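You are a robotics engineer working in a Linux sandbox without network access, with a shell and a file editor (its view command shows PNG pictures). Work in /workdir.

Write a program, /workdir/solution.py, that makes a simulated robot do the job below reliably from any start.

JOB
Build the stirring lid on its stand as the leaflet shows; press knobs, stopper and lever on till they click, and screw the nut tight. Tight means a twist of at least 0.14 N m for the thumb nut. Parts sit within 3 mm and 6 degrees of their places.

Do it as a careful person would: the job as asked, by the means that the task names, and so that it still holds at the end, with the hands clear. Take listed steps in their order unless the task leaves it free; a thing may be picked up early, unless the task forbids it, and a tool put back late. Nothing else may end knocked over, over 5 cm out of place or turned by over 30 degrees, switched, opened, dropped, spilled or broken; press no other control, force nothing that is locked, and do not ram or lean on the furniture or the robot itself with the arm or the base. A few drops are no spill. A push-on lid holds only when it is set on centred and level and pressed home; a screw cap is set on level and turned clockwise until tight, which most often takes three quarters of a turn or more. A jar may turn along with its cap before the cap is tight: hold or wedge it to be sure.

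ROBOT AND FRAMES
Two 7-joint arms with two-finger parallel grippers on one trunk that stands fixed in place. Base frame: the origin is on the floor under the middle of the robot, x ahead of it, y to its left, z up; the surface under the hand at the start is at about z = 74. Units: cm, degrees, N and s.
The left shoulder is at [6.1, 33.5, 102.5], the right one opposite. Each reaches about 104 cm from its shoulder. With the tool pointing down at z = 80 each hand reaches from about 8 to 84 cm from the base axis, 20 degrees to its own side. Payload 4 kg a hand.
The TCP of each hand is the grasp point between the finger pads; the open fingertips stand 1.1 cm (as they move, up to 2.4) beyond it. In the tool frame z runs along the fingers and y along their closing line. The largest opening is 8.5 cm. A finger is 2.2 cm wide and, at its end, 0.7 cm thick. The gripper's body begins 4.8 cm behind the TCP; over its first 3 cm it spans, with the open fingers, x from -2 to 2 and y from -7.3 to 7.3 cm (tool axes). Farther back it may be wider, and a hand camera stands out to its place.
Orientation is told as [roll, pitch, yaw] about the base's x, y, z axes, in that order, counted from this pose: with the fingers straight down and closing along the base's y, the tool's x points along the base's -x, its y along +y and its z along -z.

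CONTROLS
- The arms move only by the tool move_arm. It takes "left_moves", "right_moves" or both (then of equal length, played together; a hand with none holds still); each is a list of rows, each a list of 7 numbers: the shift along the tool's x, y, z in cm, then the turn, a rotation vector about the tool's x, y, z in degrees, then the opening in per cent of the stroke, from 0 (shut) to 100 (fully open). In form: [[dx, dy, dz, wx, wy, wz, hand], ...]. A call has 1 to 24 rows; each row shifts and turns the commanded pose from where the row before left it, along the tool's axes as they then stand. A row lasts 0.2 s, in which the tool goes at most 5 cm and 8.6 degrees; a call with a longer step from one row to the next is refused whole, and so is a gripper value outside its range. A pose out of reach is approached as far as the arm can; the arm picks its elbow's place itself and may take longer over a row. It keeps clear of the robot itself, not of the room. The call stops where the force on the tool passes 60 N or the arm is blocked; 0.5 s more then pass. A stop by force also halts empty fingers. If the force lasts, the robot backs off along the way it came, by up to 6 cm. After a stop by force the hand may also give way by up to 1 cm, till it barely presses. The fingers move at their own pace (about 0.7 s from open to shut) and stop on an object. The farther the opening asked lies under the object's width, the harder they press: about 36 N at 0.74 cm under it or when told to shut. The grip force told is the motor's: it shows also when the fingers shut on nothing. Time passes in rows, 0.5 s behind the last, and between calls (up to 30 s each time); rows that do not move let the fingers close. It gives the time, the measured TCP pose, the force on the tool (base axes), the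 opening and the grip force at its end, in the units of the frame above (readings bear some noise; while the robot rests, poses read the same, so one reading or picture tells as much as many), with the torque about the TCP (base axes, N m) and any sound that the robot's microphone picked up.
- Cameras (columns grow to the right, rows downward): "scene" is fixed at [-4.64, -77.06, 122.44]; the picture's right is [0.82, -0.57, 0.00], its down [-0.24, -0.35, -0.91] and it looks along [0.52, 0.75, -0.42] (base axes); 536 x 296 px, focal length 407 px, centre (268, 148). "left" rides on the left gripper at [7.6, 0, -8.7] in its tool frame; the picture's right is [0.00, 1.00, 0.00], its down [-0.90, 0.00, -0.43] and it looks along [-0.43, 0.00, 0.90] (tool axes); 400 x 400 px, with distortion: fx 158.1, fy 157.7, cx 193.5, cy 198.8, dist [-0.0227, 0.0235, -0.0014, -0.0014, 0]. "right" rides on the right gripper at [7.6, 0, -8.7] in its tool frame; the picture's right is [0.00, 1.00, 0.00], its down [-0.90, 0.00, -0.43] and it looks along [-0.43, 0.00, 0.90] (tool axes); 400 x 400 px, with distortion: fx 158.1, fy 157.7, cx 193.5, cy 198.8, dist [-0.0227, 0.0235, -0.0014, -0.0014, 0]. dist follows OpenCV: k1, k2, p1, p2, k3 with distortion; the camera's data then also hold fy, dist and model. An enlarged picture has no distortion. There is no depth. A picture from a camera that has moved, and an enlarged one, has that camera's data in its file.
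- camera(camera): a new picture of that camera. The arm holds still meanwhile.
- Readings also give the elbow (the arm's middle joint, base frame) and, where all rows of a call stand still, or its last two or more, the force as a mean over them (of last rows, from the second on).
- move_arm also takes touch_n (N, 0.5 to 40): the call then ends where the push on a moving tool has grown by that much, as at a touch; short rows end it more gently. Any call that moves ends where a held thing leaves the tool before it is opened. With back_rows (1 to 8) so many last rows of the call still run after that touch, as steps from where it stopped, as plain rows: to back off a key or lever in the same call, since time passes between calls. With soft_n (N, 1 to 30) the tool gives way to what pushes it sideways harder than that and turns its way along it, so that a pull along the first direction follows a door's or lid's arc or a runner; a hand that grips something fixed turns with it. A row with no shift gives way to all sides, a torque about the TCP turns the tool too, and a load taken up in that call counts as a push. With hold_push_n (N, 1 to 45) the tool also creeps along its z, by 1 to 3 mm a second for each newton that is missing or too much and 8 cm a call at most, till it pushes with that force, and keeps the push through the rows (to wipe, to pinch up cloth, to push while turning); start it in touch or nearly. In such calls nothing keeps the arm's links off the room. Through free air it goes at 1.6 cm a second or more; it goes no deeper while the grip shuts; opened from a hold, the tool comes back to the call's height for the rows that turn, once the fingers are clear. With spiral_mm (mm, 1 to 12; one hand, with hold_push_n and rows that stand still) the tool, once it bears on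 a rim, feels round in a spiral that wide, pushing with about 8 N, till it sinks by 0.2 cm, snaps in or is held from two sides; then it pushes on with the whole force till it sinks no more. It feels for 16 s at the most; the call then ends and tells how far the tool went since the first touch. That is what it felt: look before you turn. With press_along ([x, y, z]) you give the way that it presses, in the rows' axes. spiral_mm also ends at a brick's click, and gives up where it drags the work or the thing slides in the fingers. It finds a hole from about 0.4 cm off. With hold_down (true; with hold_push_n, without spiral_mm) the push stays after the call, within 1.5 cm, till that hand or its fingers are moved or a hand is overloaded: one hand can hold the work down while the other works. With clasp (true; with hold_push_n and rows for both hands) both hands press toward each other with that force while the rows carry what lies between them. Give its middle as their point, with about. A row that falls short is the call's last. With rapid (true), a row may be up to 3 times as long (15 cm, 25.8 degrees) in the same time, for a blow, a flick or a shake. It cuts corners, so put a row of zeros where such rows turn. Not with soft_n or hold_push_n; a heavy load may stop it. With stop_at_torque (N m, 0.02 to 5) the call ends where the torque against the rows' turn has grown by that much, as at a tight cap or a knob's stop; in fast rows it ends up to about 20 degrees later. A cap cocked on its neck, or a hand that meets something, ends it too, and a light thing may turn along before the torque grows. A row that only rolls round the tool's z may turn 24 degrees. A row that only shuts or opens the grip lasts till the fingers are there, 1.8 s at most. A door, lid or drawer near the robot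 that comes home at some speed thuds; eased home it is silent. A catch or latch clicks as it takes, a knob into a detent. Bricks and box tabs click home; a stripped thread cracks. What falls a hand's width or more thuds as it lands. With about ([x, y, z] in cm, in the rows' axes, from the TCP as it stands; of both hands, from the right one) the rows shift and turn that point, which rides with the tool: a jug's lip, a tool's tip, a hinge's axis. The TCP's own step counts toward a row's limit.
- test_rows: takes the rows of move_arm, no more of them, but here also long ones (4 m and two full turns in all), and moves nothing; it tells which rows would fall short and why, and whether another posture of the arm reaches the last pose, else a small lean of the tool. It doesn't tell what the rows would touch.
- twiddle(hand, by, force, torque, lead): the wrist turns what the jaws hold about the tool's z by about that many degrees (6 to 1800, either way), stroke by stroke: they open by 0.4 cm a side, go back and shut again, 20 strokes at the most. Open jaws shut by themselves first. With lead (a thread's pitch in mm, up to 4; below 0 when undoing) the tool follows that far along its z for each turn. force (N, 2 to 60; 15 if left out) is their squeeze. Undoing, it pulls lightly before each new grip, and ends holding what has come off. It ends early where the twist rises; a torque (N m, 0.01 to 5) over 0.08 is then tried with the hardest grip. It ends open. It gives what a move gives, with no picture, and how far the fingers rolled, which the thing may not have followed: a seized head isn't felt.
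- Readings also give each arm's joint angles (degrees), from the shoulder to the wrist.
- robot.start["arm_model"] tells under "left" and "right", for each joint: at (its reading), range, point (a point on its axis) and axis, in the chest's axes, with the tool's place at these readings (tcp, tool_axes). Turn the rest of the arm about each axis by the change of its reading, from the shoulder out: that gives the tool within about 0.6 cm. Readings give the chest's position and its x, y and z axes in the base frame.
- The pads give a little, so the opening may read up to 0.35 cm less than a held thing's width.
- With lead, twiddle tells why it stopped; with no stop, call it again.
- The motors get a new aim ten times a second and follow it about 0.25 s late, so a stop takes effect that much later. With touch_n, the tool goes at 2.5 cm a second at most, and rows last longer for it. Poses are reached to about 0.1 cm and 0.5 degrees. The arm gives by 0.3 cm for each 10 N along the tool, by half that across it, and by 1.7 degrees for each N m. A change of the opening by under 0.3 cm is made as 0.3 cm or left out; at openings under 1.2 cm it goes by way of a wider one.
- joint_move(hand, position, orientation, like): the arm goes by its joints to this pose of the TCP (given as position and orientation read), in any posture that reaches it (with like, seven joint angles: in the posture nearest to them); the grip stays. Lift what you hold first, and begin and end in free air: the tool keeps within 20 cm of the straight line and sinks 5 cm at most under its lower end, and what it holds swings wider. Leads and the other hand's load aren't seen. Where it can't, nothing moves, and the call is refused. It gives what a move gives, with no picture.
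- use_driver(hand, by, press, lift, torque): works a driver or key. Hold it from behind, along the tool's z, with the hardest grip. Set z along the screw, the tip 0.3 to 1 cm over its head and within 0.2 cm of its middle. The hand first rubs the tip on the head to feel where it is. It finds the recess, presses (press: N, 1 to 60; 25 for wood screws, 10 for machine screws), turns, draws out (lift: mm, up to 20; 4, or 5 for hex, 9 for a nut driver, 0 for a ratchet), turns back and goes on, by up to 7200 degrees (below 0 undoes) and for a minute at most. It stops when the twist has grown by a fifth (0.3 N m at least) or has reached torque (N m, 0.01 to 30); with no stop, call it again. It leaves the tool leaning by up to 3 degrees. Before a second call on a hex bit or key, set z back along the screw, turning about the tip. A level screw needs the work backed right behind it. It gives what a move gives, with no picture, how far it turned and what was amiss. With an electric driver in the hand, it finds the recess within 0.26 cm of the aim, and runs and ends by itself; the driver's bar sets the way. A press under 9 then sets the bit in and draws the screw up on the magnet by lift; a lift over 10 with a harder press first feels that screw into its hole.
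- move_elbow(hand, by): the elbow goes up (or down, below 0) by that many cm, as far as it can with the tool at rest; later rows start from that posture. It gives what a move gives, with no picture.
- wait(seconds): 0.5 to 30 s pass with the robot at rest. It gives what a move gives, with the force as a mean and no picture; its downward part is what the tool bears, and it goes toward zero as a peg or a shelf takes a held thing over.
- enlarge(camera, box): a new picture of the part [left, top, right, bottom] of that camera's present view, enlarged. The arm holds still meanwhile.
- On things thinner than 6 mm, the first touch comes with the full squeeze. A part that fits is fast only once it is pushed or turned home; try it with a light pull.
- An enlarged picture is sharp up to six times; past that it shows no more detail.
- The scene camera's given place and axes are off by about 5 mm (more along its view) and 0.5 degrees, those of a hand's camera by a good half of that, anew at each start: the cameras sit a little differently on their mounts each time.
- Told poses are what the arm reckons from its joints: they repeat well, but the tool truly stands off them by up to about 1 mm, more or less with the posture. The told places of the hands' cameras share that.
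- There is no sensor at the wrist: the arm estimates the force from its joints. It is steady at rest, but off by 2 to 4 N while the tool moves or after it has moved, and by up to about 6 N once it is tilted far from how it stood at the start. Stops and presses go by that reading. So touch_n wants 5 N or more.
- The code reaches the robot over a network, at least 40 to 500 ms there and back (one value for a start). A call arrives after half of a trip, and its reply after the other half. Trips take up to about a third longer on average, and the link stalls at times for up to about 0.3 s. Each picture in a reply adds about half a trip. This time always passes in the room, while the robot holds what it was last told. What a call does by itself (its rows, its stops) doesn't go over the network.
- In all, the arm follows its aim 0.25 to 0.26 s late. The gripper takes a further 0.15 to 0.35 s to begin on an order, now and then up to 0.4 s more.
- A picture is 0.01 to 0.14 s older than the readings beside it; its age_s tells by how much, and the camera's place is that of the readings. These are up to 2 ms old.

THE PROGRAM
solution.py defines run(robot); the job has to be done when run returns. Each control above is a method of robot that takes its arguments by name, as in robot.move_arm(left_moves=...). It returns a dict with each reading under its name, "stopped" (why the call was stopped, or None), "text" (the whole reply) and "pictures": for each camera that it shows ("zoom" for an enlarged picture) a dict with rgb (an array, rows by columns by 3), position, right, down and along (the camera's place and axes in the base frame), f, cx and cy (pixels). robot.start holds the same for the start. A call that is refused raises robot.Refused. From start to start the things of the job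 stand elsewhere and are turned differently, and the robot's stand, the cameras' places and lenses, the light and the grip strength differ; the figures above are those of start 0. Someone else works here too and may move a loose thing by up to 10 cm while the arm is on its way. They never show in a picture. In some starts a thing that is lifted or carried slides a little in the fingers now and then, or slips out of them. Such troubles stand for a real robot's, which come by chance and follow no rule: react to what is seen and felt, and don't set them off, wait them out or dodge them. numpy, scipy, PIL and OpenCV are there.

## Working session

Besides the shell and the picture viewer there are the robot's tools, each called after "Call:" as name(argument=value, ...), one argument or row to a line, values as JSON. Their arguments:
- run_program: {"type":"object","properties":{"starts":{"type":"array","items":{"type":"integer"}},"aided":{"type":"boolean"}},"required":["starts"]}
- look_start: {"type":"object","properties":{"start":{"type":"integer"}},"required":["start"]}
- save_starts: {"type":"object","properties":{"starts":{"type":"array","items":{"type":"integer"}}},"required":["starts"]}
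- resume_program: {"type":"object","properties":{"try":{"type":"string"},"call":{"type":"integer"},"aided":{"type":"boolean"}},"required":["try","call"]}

Start 0 reads:
time: 0.0
left_position: [45.0, 9.59, 106.07]
left_orientation: [0.0, 0.0, 0.1]
left_force: [0.0, 0.0, 0.0]
left_moment: [0.0, 0.0, 0.0]
left_gripper_width: 8.51
left_grasp_force: 0.1
left_joint angles: [14.9, 22.0, -24.1, 78.4, 8.9, 81.5, 141.2]
left_elbow: [21.08, 29.6, 141.59]
right_position: [41.76, -34.83, 108.77]
right_orientation: [0.0, -0.1, 0.0]
right_force: [0.0, 0.0, 0.0]
right_moment: [0.0, 0.0, 0.0]
right_gripper_width: 8.51
right_grasp_force: 0.0
right_joint angles: [115.6, -36.7, 76.5, 93.6, 35.8, 95.0, 141.4]
right_elbow: [17.61, -54.79, 136.6]
chest position: [0.01, -0.0, 102.5]
chest axes: [[1.0, 0.0004, 0.0], [-0.0004, 1.0, 0.0], [0.0, 0.0, 1.0]]
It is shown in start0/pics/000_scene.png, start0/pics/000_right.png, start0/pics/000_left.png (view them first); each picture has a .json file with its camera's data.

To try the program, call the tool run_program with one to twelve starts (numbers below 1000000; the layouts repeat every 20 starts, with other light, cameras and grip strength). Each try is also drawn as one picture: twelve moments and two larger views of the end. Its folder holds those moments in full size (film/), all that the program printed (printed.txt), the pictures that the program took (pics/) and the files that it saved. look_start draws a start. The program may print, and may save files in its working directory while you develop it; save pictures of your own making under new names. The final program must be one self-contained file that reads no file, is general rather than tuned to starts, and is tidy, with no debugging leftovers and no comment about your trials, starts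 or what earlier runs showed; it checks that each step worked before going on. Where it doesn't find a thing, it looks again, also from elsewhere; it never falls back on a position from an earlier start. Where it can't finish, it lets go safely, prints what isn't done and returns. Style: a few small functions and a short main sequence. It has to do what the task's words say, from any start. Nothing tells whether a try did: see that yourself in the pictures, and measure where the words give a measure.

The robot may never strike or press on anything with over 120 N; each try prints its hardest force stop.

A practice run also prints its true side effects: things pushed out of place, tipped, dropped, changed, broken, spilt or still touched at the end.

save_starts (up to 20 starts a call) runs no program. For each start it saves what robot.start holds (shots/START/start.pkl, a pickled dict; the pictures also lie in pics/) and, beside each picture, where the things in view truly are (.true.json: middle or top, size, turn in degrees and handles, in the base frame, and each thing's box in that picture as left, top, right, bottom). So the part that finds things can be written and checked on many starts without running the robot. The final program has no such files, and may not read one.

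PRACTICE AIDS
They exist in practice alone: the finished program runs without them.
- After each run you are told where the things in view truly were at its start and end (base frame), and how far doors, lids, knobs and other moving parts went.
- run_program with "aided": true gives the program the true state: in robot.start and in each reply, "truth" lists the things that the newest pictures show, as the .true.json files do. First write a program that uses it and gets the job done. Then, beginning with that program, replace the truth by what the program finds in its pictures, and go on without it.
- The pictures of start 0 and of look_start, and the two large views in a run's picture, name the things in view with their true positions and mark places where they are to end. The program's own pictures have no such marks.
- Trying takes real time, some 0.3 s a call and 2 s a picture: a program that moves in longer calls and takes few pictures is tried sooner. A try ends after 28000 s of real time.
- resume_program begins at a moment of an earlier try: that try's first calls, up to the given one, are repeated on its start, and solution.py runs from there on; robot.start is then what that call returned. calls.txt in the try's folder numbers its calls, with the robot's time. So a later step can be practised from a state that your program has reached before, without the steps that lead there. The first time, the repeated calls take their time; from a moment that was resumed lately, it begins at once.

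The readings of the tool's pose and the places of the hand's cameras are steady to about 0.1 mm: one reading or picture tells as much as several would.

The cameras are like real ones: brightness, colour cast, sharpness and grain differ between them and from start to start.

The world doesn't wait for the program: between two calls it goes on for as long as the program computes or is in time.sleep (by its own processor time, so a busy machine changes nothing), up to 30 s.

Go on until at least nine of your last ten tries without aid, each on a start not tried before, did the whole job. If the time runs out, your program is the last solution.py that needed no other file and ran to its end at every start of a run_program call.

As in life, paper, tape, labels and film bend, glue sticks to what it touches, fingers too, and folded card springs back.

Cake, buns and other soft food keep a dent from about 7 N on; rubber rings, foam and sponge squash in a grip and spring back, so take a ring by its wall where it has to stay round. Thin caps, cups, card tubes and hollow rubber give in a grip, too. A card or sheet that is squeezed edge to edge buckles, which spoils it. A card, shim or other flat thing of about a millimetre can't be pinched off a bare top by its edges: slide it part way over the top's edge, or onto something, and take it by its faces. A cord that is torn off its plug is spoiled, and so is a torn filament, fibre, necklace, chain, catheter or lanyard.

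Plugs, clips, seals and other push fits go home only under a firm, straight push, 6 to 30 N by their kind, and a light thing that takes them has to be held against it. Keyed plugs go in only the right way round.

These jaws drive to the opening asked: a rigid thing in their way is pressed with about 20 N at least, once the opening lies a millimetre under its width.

```bash
cd /workdir; ls -laR . | head -50; cat start0/pics/*.json
```

```text
.:
total 16
drwxr-xr-x  4 agent agent 4096 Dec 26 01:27 .
drwxr-xr-x 22 root  root  4096 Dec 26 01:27 ..
drwxr-xr-x  2 agent agent 4096 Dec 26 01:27 pics
drwxr-xr-x  3 agent agent 4096 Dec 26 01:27 start0

./pics:
total 8
drwxr-xr-x 2 agent agent 4096 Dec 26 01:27 .
drwxr-xr-x 4 agent agent 4096 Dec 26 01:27 ..

./start0:
total 12
drwxr-xr-x 3 agent agent 4096 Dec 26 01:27 .
drwxr-xr-x 4 agent agent 4096 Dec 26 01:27 ..
drwxr-xr-x 2 agent agent 4096 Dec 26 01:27 pics

./start0/pics:
total 808
drwxr-xr-x 2 agent agent   4096 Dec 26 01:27 .
drwxr-xr-x 3 agent agent   4096 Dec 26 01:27 ..
-rw-r--r-- 1 agent agent    272 Jan  1  1970 000_left.json
-rw-r--r-- 1 agent agent 260660 Jan  1  1970 000_left.png
-rw-r--r-- 1 agent agent    273 Jan  1  1970 000_right.json
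-rw-r--r-- 1 agent agent 264911 Jan  1  1970 000_right.png
-rw-r--r-- 1 agent agent    196 Jan  1  1970 000_scene.json
-rw-r--r-- 1 agent agent 274817 Jan  1  1970 000_scene.png
{"position": [37.36, 9.58, 114.78], "right": [-0.0007, 1.0, 0.0002], "down": [0.9026, 0.0006, 0.4304], "along": [0.4304, 0.0005, -0.9026], "f": 158.1, "cx": 193.5, "cy": 198.8, "fy": 157.7, "dist": [-0.0227, 0.0235, -0.0014, -0.0014, 0], "model": "radial", "age_s": 0.049}{"position": [34.1, -34.83, 117.41], "right": [0.0001, 1.0, 0.0004], "down": [0.9015, -0.0002, 0.4328], "along": [0.4329, 0.0002, -0.9015], "f": 158.1, "cx": 193.5, "cy": 198.8, "fy": 157.7, "dist": [-0.0227, 0.0235, -0.0014, -0.0014, 0], "model": "radial", "age_s": 0.027}{"position": [-4.64, -77.06, 122.44], "right": [0.8234, -0.5675, 0.0], "down": [-0.2383, -0.3457, -0.9076], "along": [0.515, 0.7473, -0.4199], "f": 406.6, "cx": 268.0, "cy": 148.0, "age_s": 0.075}
```

View /workdir/start0/pics/000_scene.png

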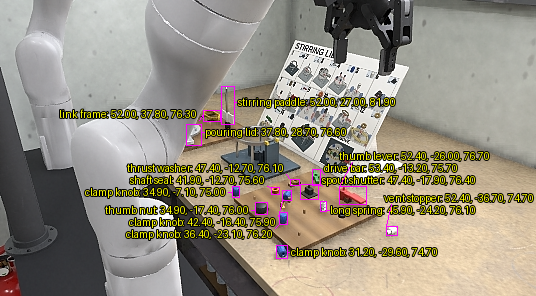

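View /workdir/start0/pics/000_right.png

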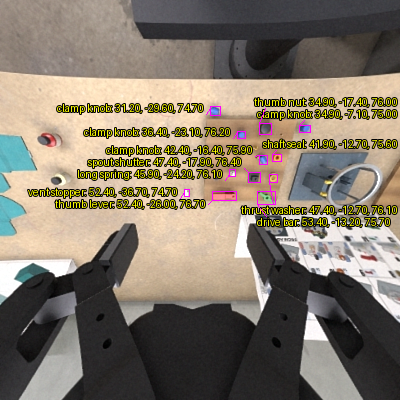

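View /workdir/start0/pics/000_left.png

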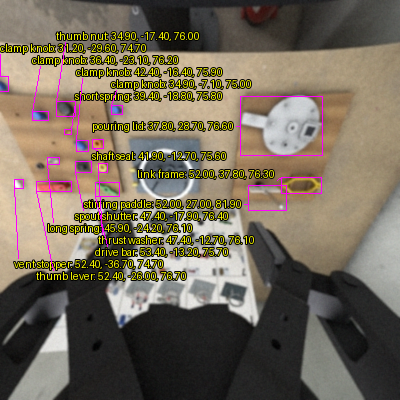

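Call:
save_starts(
  starts=[0,1,2,3,4,5,6,7,8,9,10,11,12,13,14,15,16,17,18,19],
)

```text
shots/0: start.pkl, pics/000_scene.true.json, pics/000_right.true.json, pics/000_left.true.json
shots/1: start.pkl, pics/000_scene.true.json, pics/000_right.true.json, pics/000_left.true.json
shots/2: start.pkl, pics/000_scene.true.json, pics/000_right.true.json, pics/000_left.true.json
shots/3: start.pkl, pics/000_scene.true.json, pics/000_right.true.json, pics/000_left.true.json
shots/4: start.pkl, pics/000_scene.true.json, pics/000_right.true.json, pics/000_left.true.json
shots/5: start.pkl, pics/000_scene.true.json, pics/000_right.true.json, pics/000_left.true.json
shots/6: start.pkl, pics/000_scene.true.json, pics/000_right.true.json, pics/000_left.true.json
shots/7: start.pkl, pics/000_scene.true.json, pics/000_right.true.json, pics/000_left.true.json
shots/8: start.pkl, pics/000_scene.true.json, pics/000_right.true.json, pics/000_left.true.json
shots/9: start.pkl, pics/000_scene.true.json, pics/000_right.true.json, pics/000_left.true.json
shots/10: start.pkl, pics/000_scene.true.json, pics/000_right.true.json, pics/000_left.true.json
shots/11: start.pkl, pics/000_scene.true.json, pics/000_right.true.json, pics/000_left.true.json
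shots/12: start.pkl, pics/000_scene.true.json, pics/000_right.true.json, pics/000_left.true.json
shots/13: start.pkl, pics/000_scene.true.json, pics/000_right.true.json, pics/000_left.true.json
shots/14: start.pkl, pics/000_scene.true.json, pics/000_right.true.json, pics/000_left.true.json
shots/15: start.pkl, pics/000_scene.true.json, pics/000_right.true.json, pics/000_left.true.json
shots/16: start.pkl, pics/000_scene.true.json, pics/000_right.true.json, pics/000_left.true.json
shots/17: start.pkl, pics/000_scene.true.json, pics/000_right.true.json, pics/000_left.true.json
shots/18: start.pkl, pics/000_scene.true.json, pics/000_right.true.json, pics/000_left.true.json
shots/19: start.pkl, pics/000_scene.true.json, pics/000_right.true.json, pics/000_left.true.json
```

Call:
look_start(
  start=1,
)

```text
time: 0.0
left_position: [53.45, 10.01, 100.33]
left_orientation: [0.0, 0.0, 0.1]
left_force: [0.0, 0.0, 0.0]
left_moment: [0.0, 0.0, 0.0]
left_gripper_width: 8.51
left_grasp_force: 0.1
left_joint angles: [9.9, 34.8, -29.4, 70.5, 16.6, 78.8, 141.9]
left_elbow: [29.49, 29.51, 137.21]
right_position: [46.4, -28.35, 106.71]
right_orientation: [0.0, -0.1, 0.0]
right_force: [0.0, 0.0, 0.0]
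right_moment: [0.0, 0.0, 0.0]
right_gripper_width: 8.51
right_grasp_force: 0.0
right_joint angles: [-41.0, 33.3, -81.1, 85.7, 32.9, 88.7, 140.9]
right_elbow: [22.31, -48.6, 138.01]
chest position: [-0.0, -0.01, 102.47]
chest axes: [[1.0, 0.0004, 0.0], [-0.0004, 1.0, 0.0], [0.0, 0.0, 1.0]]
pictures: runs/002_start1/pics/000_scene.png, runs/002_start1/pics/000_right.png, runs/002_start1/pics/000_left.png
```

```bash
cd /workdir; ls -R shots/0 runs; cat shots/0/pics/000_scene.true.json; echo; python3 -c "
import pickle
d=pickle.load(open('shots/0/start.pkl','rb'))
for k,v in d.items():
    if k=='pictures':
        for c,p in v.items(): print(c,{kk:(vv if kk!='rgb' else vv.shape) for kk,vv in p.items()})
    else: print(k,':',v)
"; nproc; free -g; python3 -V; pip list 2>/dev/null
```

```text
runs:
002_start1

runs/002_start1:
pics

runs/002_start1/pics:
000_left.json
000_left.png
000_right.json
000_right.png
000_scene.json
000_scene.png

shots/0:
pics
start.pkl

shots/0/pics:
000_left.json
000_left.png
000_left.true.json
000_right.json
000_right.png
000_right.true.json
000_scene.json
000_scene.png
000_scene.true.json
{"time_s": 0.0, "things": [{"name": "stirring paddle", "centre": [52.0, 27.0, 81.9], "size": [7.2, 1.2, 13.5], "yaw": -90.0, "tilt": 0, "foot_top_z": [75.2, 88.7], "box": [221, 86, 234, 124]}, {"name": "pouring lid", "centre": [37.8, 28.7, 76.6], "size": [17.1, 11.8, 2.8], "yaw": -100.0, "tilt": 0, "foot_top_z": [75.2, 78.0], "box": [186, 124, 201, 145]}, {"name": "spout shutter", "centre": [47.4, -17.9, 76.4], "size": [3.0, 2.8, 2.5], "yaw": -90.0, "tilt": 0, "foot_top_z": [75.2, 77.7], "box": [300, 184, 318, 199]}, {"name": "short spring", "centre": [39.4, -18.8, 75.8], "size": [1.0, 1.0, 1.2], "yaw": -166.0, "tilt": 0, "foot_top_z": [75.2, 76.3]}, {"name":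 "link frame", "centre": [52.0, 37.8, 76.3], "size": [10.0, 4.2, 0.7], "yaw": -90.0, "tilt": 0, "foot_top_z": [76.0, 76.7], "box": [203, 110, 220, 121]}, {"name": "shaft seal", "centre": [41.9, -12.7, 75.6], "size": [1.9, 1.9, 0.8], "yaw": -90.0, "tilt": 0, "foot_top_z": [75.2, 76.0], "box": [271, 187, 279, 194]}, {"name": "long spring", "centre": [45.9, -24.2, 76.1], "size": [1.4, 1.4, 1.8], "yaw": -135.0, "tilt": 0, "foot_top_z": [75.2, 77.0], "box": [320, 201, 326, 211]}, {"name": "thrust washer", "centre": [47.4, -12.7, 76.1], "size": [2.1, 2.1, 0.4], "yaw": -90.0, "tilt": 0, "foot_top_z": [75.9, 76.3], "box": [290, 179, 299, 185]}, {"name": "drive bar", "centre": [53.4, -13.2, 75.7], "size": [6.0, 1.8, 1.0], "yaw": -123.0, "tilt": 0, "foot_top_z": [75.2, 76.2], "box": [312, 169, 320, 185]}, {"name": "clamp knob", "centre": [34.9, -7.1, 75.0], "size": [1.5, 1.5, 2.0], "yaw": 96.0, "tilt": 0, "foot_top_z": [74.0, 75.9], "box": [232, 186, 239, 197]}, {"name": "clamp knob", "centre": [42.4, -16.4, 75.9], "size": [1.5, 1.5, 2.0], "yaw": 35.0, "tilt": 90, "foot_top_z": [75.2, 76.7], "box": [282, 190, 291, 200]}, {"name": "clamp knob", "centre": [36.4, -23.1, 76.2], "size": [1.5, 1.5, 2.0], "yaw": -90.0, "tilt": 0, "foot_top_z": [75.2, 77.1], "box": [279, 212, 287, 224]}, {"name": "clamp knob", "centre": [31.2, -29.6, 74.7], "size": [1.5, 1.5, 2.0], "yaw": 162.0, "tilt": 90, "foot_top_z": [73.7, 75.8], "box": [276, 245, 287, 258]}, {"name": "vent stopper", "centre": [52.4, -36.7, 74.7], "size": [1.3, 1.3, 2.2], "yaw": -90.0, "tilt": 90, "foot_top_z": [73.7, 75.6], "box": [386, 226, 397, 235]}, {"name": "thumb lever", "centre": [52.4, -26.0, 76.7], "size": [6.6, 1.8, 3.0], "yaw": -90.0, "tilt": 0, "foot_top_z": [75.2, 78.2], "box": [339, 186, 366, 204]}, {"name": "thumb nut",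 "centre": [34.9, -17.4, 76.0], "size": [2.4, 2.4, 1.7], "yaw": -65.0, "tilt": 0, "foot_top_z": [75.2, 76.9], "box": [255, 202, 267, 214]}]}
stopped : None
text : time: 0.0
left_position: [45.0, 9.59, 106.07]
left_orientation: [0.0, 0.0, 0.1]
left_force: [0.0, 0.0, 0.0]
left_moment: [0.0, 0.0, 0.0]
left_gripper_width: 8.51
left_grasp_force: 0.1
left_joint angles: [14.9, 22.0, -24.1, 78.4, 8.9, 81.5, 141.2]
left_elbow: [21.08, 29.6, 141.59]
right_position: [41.76, -34.83, 108.77]
right_orientation: [0.0, -0.1, 0.0]
right_force: [0.0, 0.0, 0.0]
right_moment: [0.0, 0.0, 0.0]
right_gripper_width: 8.51
right_grasp_force: 0.0
right_joint angles: [115.6, -36.7, 76.5, 93.6, 35.8, 95.0, 141.4]
right_elbow: [17.61, -54.79, 136.6]
chest position: [0.01, -0.0, 102.5]
chest axes: [[1.0, 0.0004, 0.0], [-0.0004, 1.0, 0.0], [0.0, 0.0, 1.0]]
time : 0.0
left_position : [45.0, 9.59, 106.07]
left_orientation : [0.0, 0.0, 0.1]
left_force : [0.0, 0.0, 0.0]
left_moment : [0.0, 0.0, 0.0]
left_gripper_width : 8.51
left_grasp_force : 0.1
left_joint angles : [14.9, 22.0, -24.1, 78.4, 8.9, 81.5, 141.2]
left_elbow : [21.08, 29.6, 141.59]
right_position : [41.76, -34.83, 108.77]
right_orientation : [0.0, -0.1, 0.0]
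right_force : [0.0, 0.0, 0.0]
right_moment : [0.0, 0.0, 0.0]
right_gripper_width : 8.51
right_grasp_force : 0.0
right_joint angles : [115.6, -36.7, 76.5, 93.6, 35.8, 95.0, 141.4]
right_elbow : [17.61, -54.79, 136.6]
chest position : [0.01, -0.0, 102.5]
chest axes : [[1.0, 0.0004, 0.0], [-0.0004, 1.0, 0.0], [0.0, 0.0, 1.0]]
scene {'position': array([ -4.64, -77.06, 122.44]), 'right': array([ 0.8234, -0.5675,  0.    ]), 'down': array([-0.2383, -0.3457, -0.9076]), 'along': array([ 0.515 ,  0.7473, -0.4199]), 'f': 406.6, 'cx': 268.0, 'cy': 148.0, 'age_s': 0.075, 'rgb': (296, 536, 3)}
right {'position': array([ 34.1 , -34.83, 117.41]), 'right': array([1.e-04, 1.e+00, 4.e-04]), 'down': array([ 9.015e-01, -2.000e-04,  4.328e-01]), 'along': array([ 4.329e-01,  2.000e-04, -9.015e-01]), 'f': 158.1, 'cx': 193.5, 'cy': 198.8, 'fy': 157.7, 'dist': array([-0.0227,  0.0235, -0.0014, -0.0014,  0.    ]), 'model': 'radial', 'age_s': 0.027, 'rgb': (400, 400, 3)}
left {'position': array([ 37.36,   9.58, 114.78]), 'right': array([-7.e-04,  1.e+00,  2.e-04]), 'down': array([9.026e-01, 6.000e-04, 4.304e-01]), 'along': array([ 4.304e-01,  5.000e-04, -9.026e-01]), 'f': 158.1, 'cx': 193.5, 'cy': 198.8, 'fy': 157.7, 'dist': array([-0.0227,  0.0235, -0.0014, -0.0014,  0.    ]), 'model': 'radial', 'age_s': 0.049, 'rgb': (400, 400, 3)}
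arm_model : {'left': {'at': [14.92, 22.02, -24.08, 78.35, 8.87, 81.52, 141.22], 'range': [[-175.0, 175.0], [-126.0, 126.0], [-175.0, 175.0], [2.0, 145.0], [-175.0, 175.0], [-117.0, 117.0], [-175.0, 175.0]], 'point': [[6.0, 33.0, -12.84], [6.14, 33.52, 0.0], [13.92, 32.11, 19.5], [21.16, 29.57, 39.11], [36.85, 16.17, 36.12], [45.01, 9.6, 34.55], [44.99, 9.59, 17.81]], 'axis': [[0.0, 0.0, -1.0], [0.2574, 0.9663, 0.0], [0.3622, -0.0965, 0.9271], [0.6006, 0.7848, -0.153], [0.7713, -0.619, -0.148], [0.6259, 0.7799, -0.0005], [-0.0007, -0.0001, -1.0]], 'slides': [False, False, False, False, False, False, False], 'tcp': [44.98, 9.59, 3.6], 'tool_axes': [[-1.0, -0.0007, 0.0007], [-0.0007, 1.0, -0.0001], [-0.0007, -0.0001, -1.0]]}, 'right': {'at': [115.59, -36.74, 76.51, 93.64, 35.79, 94.98, 141.39], 'range': [[-175.0, 175.0], [-126.0, 126.0], [-175.0, 175.0], [2.0, 145.0], [-175.0, 175.0], [-117.0, 117.0], [-175.0, 175.0]], 'point': [[6.0, -33.0, -12.84], [6.48, -32.77, 0.0], [12.5, -43.84, 16.86], [17.58, -54.81, 34.09], [33.46, -41.46, 36.3], [41.69, -34.87, 37.24], [41.71, -34.85, 20.49]], 'axis': [[0.0, 0.0, 1.0], [-0.9019, -0.432, 0.0], [-0.2584, 0.5394, -0.8014], [-0.547, 0.6021, 0.5816], [-0.7783, -0.6217, -0.0883], [-0.624, 0.7814, -0.0011], [-0.0019, -0.0002, 1.0]], 'slides': [False, False, False, False, False, False, False], 'tcp': [41.74, -34.85, 6.29], 'tool_axes': [[-1.0, 0.0, -0.0019], [0.0, 1.0, 0.0002], [0.0019, 0.0002, -1.0]]}}
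2
               total        used        free      shared  buff/cache   available
Mem:               3           0           3           0           0           3
Swap:              0           0           0
Python 3.13.15
```

View /workdir/runs/002_start1/pics/000_scene.png

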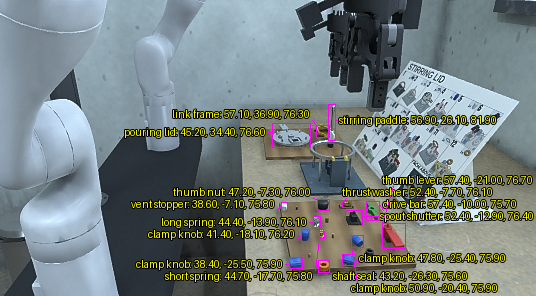

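View /workdir/runs/002_start1/pics/000_left.png

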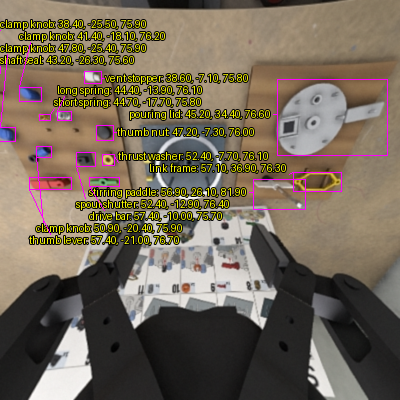

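```bash
cd /workdir; cat > truths.py <<'E'
import json,glob,sys
for s in range(20):
    th={}
    L=[]
    for c in ['scene','left','right']:
        for t in json.load(open(f'shots/{s}/pics/000_{c}.true.json'))['things']:
            k=(t['name'],tuple(t['centre']))
            if k not in th: th[k]=t
    print('START',s,len(th))
    for k in sorted(th):
        t=th[k]; print('  ',t['name'],t['centre'],t['size'],t['yaw'],t['tilt'],t['foot_top_z'],{a:b for a,b in t.items() if a not in('name','centre','size','yaw','tilt','foot_top_z','box')} or '')
E
python3 truths.py | head -150; python3 -c "
import cv2,scipy,numpy,PIL;print(cv2.__version__,scipy.__version__,numpy.__version__,PIL.__version__)
try:
    import torch; print(torch.__version__)
except Exception as e: print(e)
try:
    import matplotlib; print(matplotlib.__version__)
except Exception as e: print(e)
"; which gcc g++ cc
```

```text
START 0 16
   clamp knob [31.2, -29.6, 74.7] [1.5, 1.5, 2.0] 162.0 90 [73.7, 75.8] 
   clamp knob [34.9, -7.1, 75.0] [1.5, 1.5, 2.0] 96.0 0 [74.0, 75.9] 
   clamp knob [36.4, -23.1, 76.2] [1.5, 1.5, 2.0] -90.0 0 [75.2, 77.1] 
   clamp knob [42.4, -16.4, 75.9] [1.5, 1.5, 2.0] 35.0 90 [75.2, 76.7] 
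   drive bar [53.4, -13.2, 75.7] [6.0, 1.8, 1.0] -123.0 0 [75.2, 76.2] 
   link frame [52.0, 37.8, 76.3] [10.0, 4.2, 0.7] -90.0 0 [76.0, 76.7] 
   long spring [45.9, -24.2, 76.1] [1.4, 1.4, 1.8] -135.0 0 [75.2, 77.0] 
   pouring lid [37.8, 28.7, 76.6] [17.1, 11.8, 2.8] -100.0 0 [75.2, 78.0] 
   shaft seal [41.9, -12.7, 75.6] [1.9, 1.9, 0.8] -90.0 0 [75.2, 76.0] 
   short spring [39.4, -18.8, 75.8] [1.0, 1.0, 1.2] -166.0 0 [75.2, 76.3] 
   spout shutter [47.4, -17.9, 76.4] [3.0, 2.8, 2.5] -90.0 0 [75.2, 77.7] 
   stirring paddle [52.0, 27.0, 81.9] [7.2, 1.2, 13.5] -90.0 0 [75.2, 88.7] 
   thrust washer [47.4, -12.7, 76.1] [2.1, 2.1, 0.4] -90.0 0 [75.9, 76.3] 
   thumb lever [52.4, -26.0, 76.7] [6.6, 1.8, 3.0] -90.0 0 [75.2, 78.2] 
   thumb nut [34.9, -17.4, 76.0] [2.4, 2.4, 1.7] -65.0 0 [75.2, 76.9] 
   vent stopper [52.4, -36.7, 74.7] [1.3, 1.3, 2.2] -90.0 90 [73.7, 75.6] 
START 1 16
   clamp knob [38.4, -25.5, 75.9] [1.5, 1.5, 2.0] -174.0 90 [75.2, 76.7] 
   clamp knob [41.4, -18.1, 76.2] [1.5, 1.5, 2.0] -90.0 0 [75.2, 77.1] 
   clamp knob [47.8, -25.4, 75.9] [1.5, 1.5, 2.0] -26.0 90 [75.2, 76.7] 
   clamp knob [50.9, -20.4, 75.9] [1.5, 1.5, 2.0] 111.0 90 [75.2, 76.7] 
   drive bar [57.4, -10.0, 75.7] [6.0, 1.8, 1.0] -90.0 0 [75.2, 76.2] 
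   link frame [57.1, 36.9, 76.3] [10.0, 4.2, 0.7] -91.0 0 [76.0, 76.7] 
   long spring [44.4, -13.9, 76.1] [1.4, 1.4, 1.8] -135.0 0 [75.2, 77.0] 
   pouring lid [45.2, 34.4, 76.6] [17.1, 11.8, 2.8] 99.0 0 [75.2, 78.0] 
   shaft seal [43.2, -26.3, 75.6] [1.9, 1.9, 0.8] 99.0 0 [75.2, 76.0] 
   short spring [44.7, -17.7, 75.8] [1.0, 1.0, 1.2] 149.0 0 [75.2, 76.3] 
   spout shutter [52.4, -12.9, 76.4] [3.0, 2.8, 2.5] -90.0 0 [75.2, 77.7] 
   stirring paddle [56.9, 26.1, 81.9] [7.2, 1.2, 13.5] -91.0 0 [75.2, 88.7] 
   thrust washer [52.4, -7.7, 76.1] [2.1, 2.1, 0.4] -90.0 0 [75.9, 76.3] 
   thumb lever [57.4, -21.0, 76.7] [6.6, 1.8, 3.0] -90.0 0 [75.2, 78.2] 
   thumb nut [47.2, -7.3, 76.0] [2.4, 2.4, 1.7] -41.0 0 [75.2, 76.9] 
   vent stopper [38.6, -7.1, 75.8] [1.3, 1.3, 2.2] 81.0 90 [75.2, 76.5] 
START 2 16
   clamp knob [35.5, -14.1, 74.7] [1.5, 1.5, 2.0] -139.0 87 [73.7, 75.8] 
   clamp knob [41.4, -2.9, 76.2] [1.5, 1.5, 2.0] -90.0 0 [75.2, 77.1] 
   clamp knob [41.7, -11.4, 75.9] [1.5, 1.5, 2.0] -3.0 90 [75.2, 76.7] 
   clamp knob [46.7, 6.5, 75.0] [1.5, 1.5, 2.0] -27.0 180 [74.0, 75.9] 
   drive bar [57.4, 0.0, 75.7] [6.0, 1.8, 1.0] -90.0 0 [75.2, 76.2] 
   link frame [55.3, 45.9, 76.3] [10.0, 4.2, 0.7] -89.0 0 [76.0, 76.7] 
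   long spring [45.0, -5.2, 76.1] [1.4, 1.4, 1.8] 76.0 0 [75.2, 77.0] 
   pouring lid [43.5, 40.1, 76.6] [17.1, 11.8, 2.8] -89.0 0 [75.2, 78.0] 
   shaft seal [46.9, 2.3, 75.6] [1.9, 1.9, 0.8] -90.0 0 [75.2, 76.0] 
   short spring [50.0, -10.7, 75.8] [1.0, 1.0, 1.2] -61.0 0 [75.2, 76.3] 
   spout shutter [52.4, -2.9, 76.4] [3.0, 2.8, 2.5] -90.0 0 [75.2, 77.7] 
   stirring paddle [55.6, 35.1, 81.9] [7.2, 1.2, 13.5] -89.0 0 [75.2, 88.7] 
   thrust washer [52.4, 2.3, 76.1] [2.1, 2.1, 0.4] -90.0 0 [75.9, 76.3] 
   thumb lever [57.4, -11.0, 76.7] [6.6, 1.8, 3.0] -90.0 0 [75.2, 78.2] 
   thumb nut [46.9, -13.3, 76.0] [2.4, 2.4, 1.7] -90.0 0 [75.2, 76.9] 
   vent stopper [53.8, -12.7, 75.8] [1.3, 1.3, 2.2] -46.0 90 [75.2, 76.5] 
START 3 16
   clamp knob [36.2, -21.9, 75.9] [1.5, 1.5, 2.0] 3.0 90 [75.1, 76.8] 
   clamp knob [38.1, -26.8, 75.9] [1.5, 1.5, 2.0] -64.0 90 [74.9, 77.0] 
   clamp knob [40.4, -10.7, 75.9] [1.5, 1.5, 2.0] -83.0 90 [74.9, 77.0] 
   clamp knob [47.9, -16.4, 75.9] [1.5, 1.5, 2.0] -5.0 90 [74.9, 77.0] 
   drive bar [52.4, -15.0, 75.7] [6.0, 1.8, 1.0] -90.0 0 [75.2, 76.2] 
   link frame [49.8, 35.5, 76.3] [10.0, 4.2, 0.7] -87.0 0 [76.0, 76.7] 
   long spring [43.1, -16.7, 76.1] [1.4, 1.4, 1.8] -179.0 0 [75.2, 77.0] 
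   pouring lid [35.6, 21.1, 76.6] [17.1, 11.8, 2.8] -174.0 0 [75.2, 78.0] 
   shaft seal [33.2, -16.4, 75.6] [1.9, 1.9, 0.8] -96.0 0 [75.2, 76.0] 
   short spring [48.7, -19.5, 75.8] [1.0, 1.0, 1.2] -133.0 0 [75.2, 76.3] 
   spout shutter [47.8, -23.2, 76.4] [3.0, 2.8, 2.5] 14.0 0 [75.2, 77.7] 
   stirring paddle [50.3, 24.7, 81.9] [7.2, 1.2, 13.5] -87.0 0 [75.2, 88.7] 
   thrust washer [47.4, -12.7, 76.1] [2.1, 2.1, 0.4] -90.0 0 [75.9, 76.3] 
   thumb lever [52.4, -26.0, 76.7] [6.6, 1.8, 3.0] -90.0 0 [75.2, 78.2] 
   thumb nut [45.7, -32.7, 75.4] [2.4, 2.4, 1.7] 176.0 39 [74.0, 76.8] 
   vent stopper [38.6, -31.6, 75.8] [1.3, 1.3, 2.2] 154.0 90 [75.1, 76.6] 
START 4 16
   clamp knob [36.4, -21.8, 75.9] [1.5, 1.5, 2.0] 168.0 90 [75.2, 76.7] 
   clamp knob [36.5, -19.3, 75.9] [1.5, 1.5, 2.0] -82.0 90 [75.2, 76.7] 
   clamp knob [40.8, -11.1, 75.9] [1.5, 1.5, 2.0] 22.0 90 [75.2, 76.7] 
   clamp knob [48.7, -23.9, 75.9] [1.5, 1.5, 2.0] 90.0 90 [75.2, 76.7] 
   drive bar [52.4, -15.0, 75.7] [6.0, 1.8, 1.0] -90.0 0 [75.2, 76.2] 
   link frame [50.6, 31.9, 76.3] [10.0, 4.2, 0.7] -86.0 0 [76.0, 76.7] 
   long spring [39.6, -16.0, 76.1] [1.4, 1.4, 1.8] 162.0 0 [75.2, 77.0] 
   pouring lid [37.8, 30.1, 76.6] [17.1, 11.8, 2.8] -5.0 0 [75.2, 78.0] 
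   shaft seal [34.0, -33.5, 74.4] [1.9, 1.9, 0.8] 14.0 180 [74.0, 74.8] 
   short spring [45.1, -24.2, 75.8] [1.0, 1.0, 1.2] -45.0 0 [75.2, 76.3] 
   spout shutter [47.9, -19.2, 76.4] [3.0, 2.8, 2.5] 31.0 0 [75.2, 77.7] 
   stirring paddle [51.4, 21.2, 81.9] [7.2, 1.2, 13.5] -86.0 0 [75.2, 88.7] 
   thrust washer [47.4, -12.7, 76.1] [2.1, 2.1, 0.4] -90.0 0 [75.9, 76.3] 
   thumb lever [52.4, -26.0, 76.7] [6.6, 1.8, 3.0] -90.0 0 [75.2, 78.2] 
   thumb nut [28.4, -24.8, 74.8] [2.4, 2.4, 1.7] 80.0 180 [74.0, 75.7] 
   vent stopper [58.7, -30.5, 74.6] [1.3, 1.3, 2.2] 41.0 90 [73.9, 75.4] 
START 5 16
   clamp knob [30.3, -11.2, 75.9] [1.5, 1.5, 2.0] 103.0 90 [75.1, 76.8] 
   clamp knob [32.9, -19.6, 75.9] [1.5, 1.5, 2.0] -72.0 87 [74.9, 77.0] 
   clamp knob [33.5, -11.6, 75.9] [1.5, 1.5, 2.0] -89.0 90 [74.9, 77.0] 
   clamp knob [38.4, -4.9, 75.9] [1.5, 1.5, 2.0] 48.0 90 [74.9, 77.0] 
   drive bar [47.4, -10.0, 75.7] [6.0, 1.8, 1.0] -90.0 0 [75.2, 76.2] 
   link frame [46.0, 39.6, 76.3] [10.0, 4.2, 0.7] -89.0 0 [76.0, 76.7] 
   long spring [47.6, -15.4, 76.1] [1.4, 1.4, 1.8] 69.0 0 [75.2, 77.0] 
   pouring lid [30.4, 32.2, 76.6] [17.1, 11.8, 2.8] 96.0 0 [75.2, 78.0] 
   shaft seal [26.9, -4.3, 74.4] [1.9, 1.9, 0.8] 52.0 0 [74.0, 74.8] 
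   short spring [36.9, -18.1, 75.8] [1.0, 1.0, 1.2] -90.0 0 [75.2, 76.3] 
   spout shutter [40.0, -13.5, 76.4] [3.0, 2.8, 2.5] -94.0 0 [75.2, 77.7] 
   stirring paddle [46.2, 28.8, 81.9] [7.2, 1.2, 13.5] -89.0 0 [75.2, 88.7] 
   thrust washer [42.4, -7.7, 76.1] [2.1, 2.1, 0.4] -90.0 0 [75.9, 76.3] 
   thumb lever [47.4, -21.0, 76.7] [6.6, 1.8, 3.0] -90.0 0 [75.2, 78.2] 
   thumb nut [31.8, -24.8, 76.0] [2.4, 2.4, 1.7] 107.0 0 [75.2, 76.9] 
   vent stopper [37.5, -25.9, 75.8] [1.3, 1.3, 2.2] 36.0 90 [75.1, 76.6] 
START 6 16
   clamp knob [33.9, -13.1, 75.9] [1.5, 1.5, 2.0] -51.0 90 [75.2, 76.7] 
   clamp knob [36.4, -28.3, 76.2] [1.5, 1.5, 2.0] -90.0 0 [75.2, 77.1] 
   clamp knob [36.4, -17.9, 76.2] [1.5, 1.5, 2.0] -90.0 0 [75.2, 77.1] 
   clamp knob [40.5, -17.8, 75.9] [1.5, 1.5, 2.0] -36.0 90 [75.2, 76.7] 
   drive bar [52.4, -15.0, 75.7] [6.0, 1.8, 1.0] -90.0 0 [75.2, 76.2] 
   link frame [51.0, 34.5, 76.3] [10.0, 4.2, 0.7] -92.0 0 [76.0, 76.7] 
   long spring [43.2, -26.2, 76.1] [1.4, 1.4, 1.8] 118.0 0 [75.2, 77.0] 
   pouring lid [38.0, 30.6, 76.6] [17.1, 11.8, 2.8] 77.0 0 [75.2, 78.0] 
   shaft seal [53.2, -32.5, 74.4] [1.9, 1.9, 0.8] 171.0 0 [74.0, 74.8] 
   short spring [48.0, -16.4, 75.8] [1.0, 1.0, 1.2] 55.0 0 [75.2, 76.3] 
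   spout shutter [47.6, -21.2, 76.4] [3.0, 2.8, 2.5] -143.0 0 [75.2, 77.7] 
   stirring paddle [50.7, 23.7, 81.9] [7.2, 1.2, 13.5] -92.0 0 [75.2, 88.7] 
   thrust washer [47.4, -12.7, 76.1] [2.1, 2.1, 0.4] -90.0 0 [75.9, 76.3] 
   thumb lever [52.4, -26.0, 76.7] [6.6, 1.8, 3.0] -90.0 0 [75.2, 78.2] 
   thumb nut [31.7, -18.7, 75.4] [2.4, 2.4, 1.7] 83.0 42 [74.0, 76.8] 
   vent stopper [36.8, -33.1, 74.6] [1.3, 1.3, 2.2] 8.0 90 [73.7, 75.5] 
START 7 16
   clamp knob [37.1, -26.1, 75.9] [1.5, 1.5, 2.0] -28.0 90 [75.2, 76.7] 
   clamp knob [42.8, -12.6, 75.9] [1.5, 1.5, 2.0] -7.0 90 [75.2, 76.7] 
   clamp knob [47.1, -23.8, 75.9] [1.5, 1.5, 2.0] 8.0 90 [75.2, 76.7] 
   clamp knob [53.3, -32.7, 74.7] [1.5, 1.5, 2.0] -55.0 90 [73.9, 75.6] 
   drive bar [52.4, -15.0, 75.7] [6.0, 1.8, 1.0] -90.0 0 [75.2, 76.2] 
   link frame [50.5, 34.5, 76.3] [10.0, 4.2, 0.7] -96.0 0 [76.0, 76.7] 
   long spring [40.0, -21.7, 76.1] [1.4, 1.4, 1.8] 99.0 0 [75.2, 77.0] 
   pouring lid [35.2, 26.2, 76.6] [17.1, 11.8, 2.8] 100.0 0 [75.2, 78.0] 
   shaft seal [39.4, -11.5, 75.6] [1.9, 1.9, 0.8] -4.0 0 [75.2, 76.0] 
   short spring [44.0, -23.9, 75.8] [1.0, 1.0, 1.2] -177.0 0 [75.2, 76.3] 
   spout shutter [45.8, -18.8, 76.4] [3.0, 2.8, 2.5] -169.0 0 [75.2, 77.7] 
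   stirring paddle [49.4, 23.7, 81.9] [7.2, 1.2, 13.5] -96.0 0 [75.2, 88.7] 
   thrust washer [47.4, -12.7, 76.1] [2.1, 2.1, 0.4] -90.0 0 [75.9, 76.3] 
   thumb lever [52.4, -26.0, 76.7] [6.6, 1.8, 3.0] -90.0 0 [75.2, 78.2] 
   thumb nut [30.7, -26.5, 75.2] [2.4, 2.4, 1.7] -89.0 90 [73.8, 76.6] 
   vent stopper [47.4, -28.3, 76.3] [1.3, 1.3, 2.2] -90.0 0 [75.2, 77.3] 
START 8 16
   clamp knob [30.8, -28.7, 74.7] [1.5, 1.5, 2.0] -91.0 90 [73.7, 75.8] 
   clamp knob [34.7, -21.3, 75.9] [1.5, 1.5, 2.0] -74.0 90 [74.9, 77.0] 
   clamp knob [36.4, -17.9, 76.2] [1.5, 1.5, 2.0] -90.0 0 [75.2, 77.1] 
   clamp knob [37.9, -24.4, 75.9] [1.5, 1.5, 2.0] -81.0 90 [74.9, 77.0] 
   drive bar [52.0, -18.0, 75.7] [6.0, 1.8, 1.0] -112.0 0 [75.2, 76.2] 
   link frame [51.0, 36.9, 76.3] [10.0, 4.2, 0.7] -91.0 0 [76.0, 76.7] 
   long spring [45.4, -24.5, 76.1] [1.4, 1.4, 1.8] -25.0 0 [75.2, 77.0] 
   pouring lid [37.6, 29.8, 76.6] [17.1, 11.8, 2.8] 112.0 0 [75.2, 78.0] 
   shaft seal [41.9, -12.7, 75.6] [1.9, 1.9, 0.8] -90.0 0 [75.2, 76.0] 
   short spring [37.6, -21.1, 75.8] [1.0, 1.0, 1.2] 11.0 0 [75.2, 76.3] 
   spout shutter [47.4, -17.9, 76.4] [3.0, 2.8, 2.5] -90.0 0 [75.2, 77.7] 
   stirring paddle [50.8, 26.1, 81.9] [7.2, 1.2, 13.5] -91.0 0 [75.2, 88.7] 
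   thrust washer [47.4, -12.7, 76.1] [2.1, 2.1, 0.4] -90.0 0 [75.9, 76.3] 
4.12.0 1.16.1 2.3.5 12.3.0
No module named 'torch'
No module named 'matplotlib'which: no gcc in (/usr/local/sbin:/usr/local/bin:/usr/sbin:/usr/bin:/sbin:/bin)
which: no g++ in (/usr/local/sbin:/usr/local/bin:/usr/sbin:/usr/bin:/sbin:/bin)
which: no cc in (/usr/local/sbin:/usr/local/bin:/usr/sbin:/usr/bin:/sbin:/bin)
```

```bash
cd /workdir; cat > solution.py <<'E'
import numpy as np, os
from scipy.spatial.transform import Rotation as Rot
R0=np.diag([-1.,1,-1])
def rmat(rpy): return Rot.from_euler('xyz',rpy,degrees=True).as_matrix()@R0
def go(robot,st,hand,p,rpy,op=100):
    p0=np.array(st[hand+'_position']);Ra=rmat(st[hand+'_orientation']);Rb=rmat(rpy)
    w=Rot.from_matrix(Ra.T@Rb).as_rotvec(degrees=True)
    n=int(max(1,np.ceil(np.linalg.norm(p-p0)/4),np.ceil(np.linalg.norm(w)/8)))
    rows=[];R=Ra
    for i in range(n):
        rows.append(list(R.T@(p-p0)/n)+list(w/n)+[op]);R=R@Rot.from_rotvec(w/n,degrees=True).as_matrix()
    for i in range(0,n,24):
        r=robot.move_arm(**{hand+'_moves':rows[i:i+24]})
    print(r['text'], list(r['pictures']))
    return r
def run(robot):
    print(os.getcwd(), os.listdir('.'))
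    print([a for a in dir(robot) if not a.startswith('__')])
    st=robot.start
    st=go(robot,st,'right',np.array([35,-40,110.]),[0,0,0])
    st=go(robot,st,'left',np.array([52,8,104.]),[0,-30,0])
    r=robot.camera(camera='left')
    r=robot.camera(camera='scene')
    r=robot.enlarge(camera='scene',box=[270,30,440,180])
    print(r['text']); print({k:v for k,v in r['pictures']['zoom'].items() if k!='rgb'}, r['pictures']['zoom']['rgb'].shape)
    r=robot.enlarge(camera='left',box=[50,50,350,350])
    print(r['text']); print({k:v for k,v in r['pictures']['zoom'].items() if k!='rgb'}, r['pictures']['zoom']['rgb'].shape)
    r=robot.enlarge(camera='left',box=[150,150,250,250])
    print(r['text']); print({k:v for k,v in r['pictures']['zoom'].items() if k!='rgb'}, r['pictures']['zoom']['rgb'].shape)
E
```

```text
(no output)
```

Call:
run_program(
  starts=[0],
  aided=true,
)

```text
start 0: the program ran to its end; ended at 3 s after 7 calls; force stops 0; side effects: none; picture: runs/003_start0/film.png
truly, at the start (base frame, cm): stirring paddle middle [52.0, 27.0, 81.9], turned -90.0 degrees; pouring lid middle [37.8, 28.7, 76.6], turned -100.0 degrees; spout shutter middle [47.4, -17.9, 76.4], turned -90.0 degrees; short spring middle [39.4, -18.8, 75.8], turned -166.0 degrees; link frame middle [52.0, 37.8, 76.3], turned -90.0 degrees; shaft seal middle [41.9, -12.7, 75.6], turned -90.0 degrees; long spring middle [45.9, -24.2, 76.1], turned -135.0 degrees; thrust washer middle [47.4, -12.7, 76.1], turned -90.0 degrees; drive bar middle [53.4, -13.2, 75.7], turned -123.0 degrees; clamp knob middle [34.9, -7.1, 75.0], turned 96.0 degrees; clamp knob middle [42.4, -16.4, 75.9], turned 35.0 degrees; clamp knob middle [36.4, -23.1, 76.2], turned -90.0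 degrees; clamp knob middle [31.2, -29.6, 74.7], turned 162.0 degrees; vent stopper middle [52.4, -36.7, 74.7], turned -90.0 degrees; thumb lever middle [52.4, -26.0, 76.7], turned -90.0 degrees; thumb nut middle [34.9, -17.4, 76.0], turned -65.0 degrees
truly, at the end (base frame, cm): stirring paddle middle [52.0, 27.0, 81.9], turned -90.0 degrees; pouring lid middle [37.8, 28.7, 76.6], turned -100.0 degrees; spout shutter middle [47.4, -17.9, 76.4], turned -90.0 degrees; link frame middle [52.0, 37.8, 76.3], turned -90.0 degrees; shaft seal middle [41.9, -12.7, 75.6], turned -90.0 degrees; long spring middle [45.9, -24.2, 76.1], turned -135.0 degrees; thrust washer middle [47.4, -12.7, 76.1], turned -90.0 degrees; drive bar middle [53.4, -13.2, 75.7], turned -123.0 degrees; clamp knob middle [34.9, -7.1, 75.0], turned 96.0 degrees; clamp knob middle [42.4, -16.4, 75.9], turned 35.0 degrees; clamp knob middle [36.4, -23.1, 76.2], turned -90.0 degrees; clamp knob middle [31.2, -29.6, 74.7], turned 162.0 degrees; vent stopper middle [52.4, -36.7, 74.7], turned -90.0 degrees; thumb lever middle [52.4, -26.0, 76.7], turned -90.0 degrees; thumb nut middle [34.9, -17.4, 76.0], turned -65.0 degrees; stirring lid leaflet middle [69.0, 1.7, 87.3], turned -90.0 degrees
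/workdir/runs/003_start0 ['.link', 'solution.py', 'printed.txt', 'pics']
['Refused', '_answer', '_n', 'start']
time: 1.2
left_position: [45.0, 9.59, 106.07]
left_orientation: [0.0, 0.1, 0.1]
left_force: [0.8, 0.5, 1.0]
left_moment: [-0.04, 0.08, -0.02]
left_gripper_width: 8.51
left_grasp_force: 0.1
left_joint angles: [14.9, 22.0, -24.1, 78.3, 8.8, 81.5, 141.2]
left_elbow: [21.2, 29.6, 141.62]
right_position: [34.93, -40.02, 109.97]
right_orientation: [0.1, -0.3, 0.0]
right_force: [0.9, -0.7, 0.7]
right_moment: [0.04, 0.08, -0.06]
right_gripper_width: 8.51
right_grasp_force: 0.1
right_joint angles: [97.1, -39.1, 61.3, 100.2, 34.1, 98.9, 144.0]
right_elbow: [10.11, -58.8, 135.48]
right joints allow a turn about the tool's z of: [360.0, -50.0]
chest position: [0.01, -0.0, 102.5]
chest axes: [[1.0, -0.0001, 0.0], [0.0001, 1.0, 0.0], [0.0, 0.0, 1.0]] []
time: 2.5
left_position: [51.99, 7.99, 104.07]
left_orientation: [0.0, -30.1, -0.1]
left_force: [-1.4, 0.7, 0.7]
left_moment: [-0.12, -0.17, -0.23]
left_gripper_width: 8.51
left_grasp_force: 0.0
left_joint angles: [24.4, 15.7, -18.9, 98.2, 33.6, 48.3, 119.9]
left_elbow: [16.39, 28.91, 143.0]
right_position: [34.97, -40.02, 109.99]
right_orientation: [0.0, -0.1, 0.0]
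right_force: [0.7, 0.8, 1.9]
right_moment: [-0.15, 0.07, -0.03]
right_gripper_width: 8.51
right_grasp_force: 0.0
right_joint angles: [97.4, -38.9, 61.6, 100.0, 34.1, 99.1, 144.0]
right_elbow: [10.2, -58.7, 135.6]
left joints allow a turn about the tool's z of: [60.0, -360.0]
chest position: [0.01, -0.0, 102.5]
chest axes: [[1.0, 0.0, 0.0], [0.0, 1.0, 0.0], [0.0, 0.0, 1.0]] []
1.97 times; it has an f, cx and cy of its own
{'position': array([ -4.64, -77.06, 122.44]), 'right': array([ 0.8234, -0.5675,  0.    ]), 'down': array([-0.2383, -0.3457, -0.9076]), 'along': array([ 0.515 ,  0.7473, -0.4199]), 'f': 802.4, 'cx': 96.3, 'cy': 232.9, 'age_s': 0.066} (296, 536, 3)
1.33 times; it has an f, cx and cy of its own
{'position': array([ 41.05,   8.01, 107.69]), 'right': array([2.7e-03, 1.0e+00, 1.0e-04]), 'down': array([ 0.5644, -0.0016,  0.8255]), 'along': array([ 0.8255, -0.0022, -0.5644]), 'f': 210.0, 'cx': 190.8, 'cy': 197.6, 'age_s': 0.026} (400, 400, 3)
3.97 times; it has an f, cx and cy of its own
{'position': array([ 41.05,   8.01, 107.69]), 'right': array([2.7e-03, 1.0e+00, 1.0e-04]), 'down': array([ 0.5643, -0.0016,  0.8256]), 'along': array([ 0.8256, -0.0022, -0.5643]), 'f': 627.7, 'cx': 173.4, 'cy': 194.8, 'age_s': 0.046} (400, 400, 3)
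```

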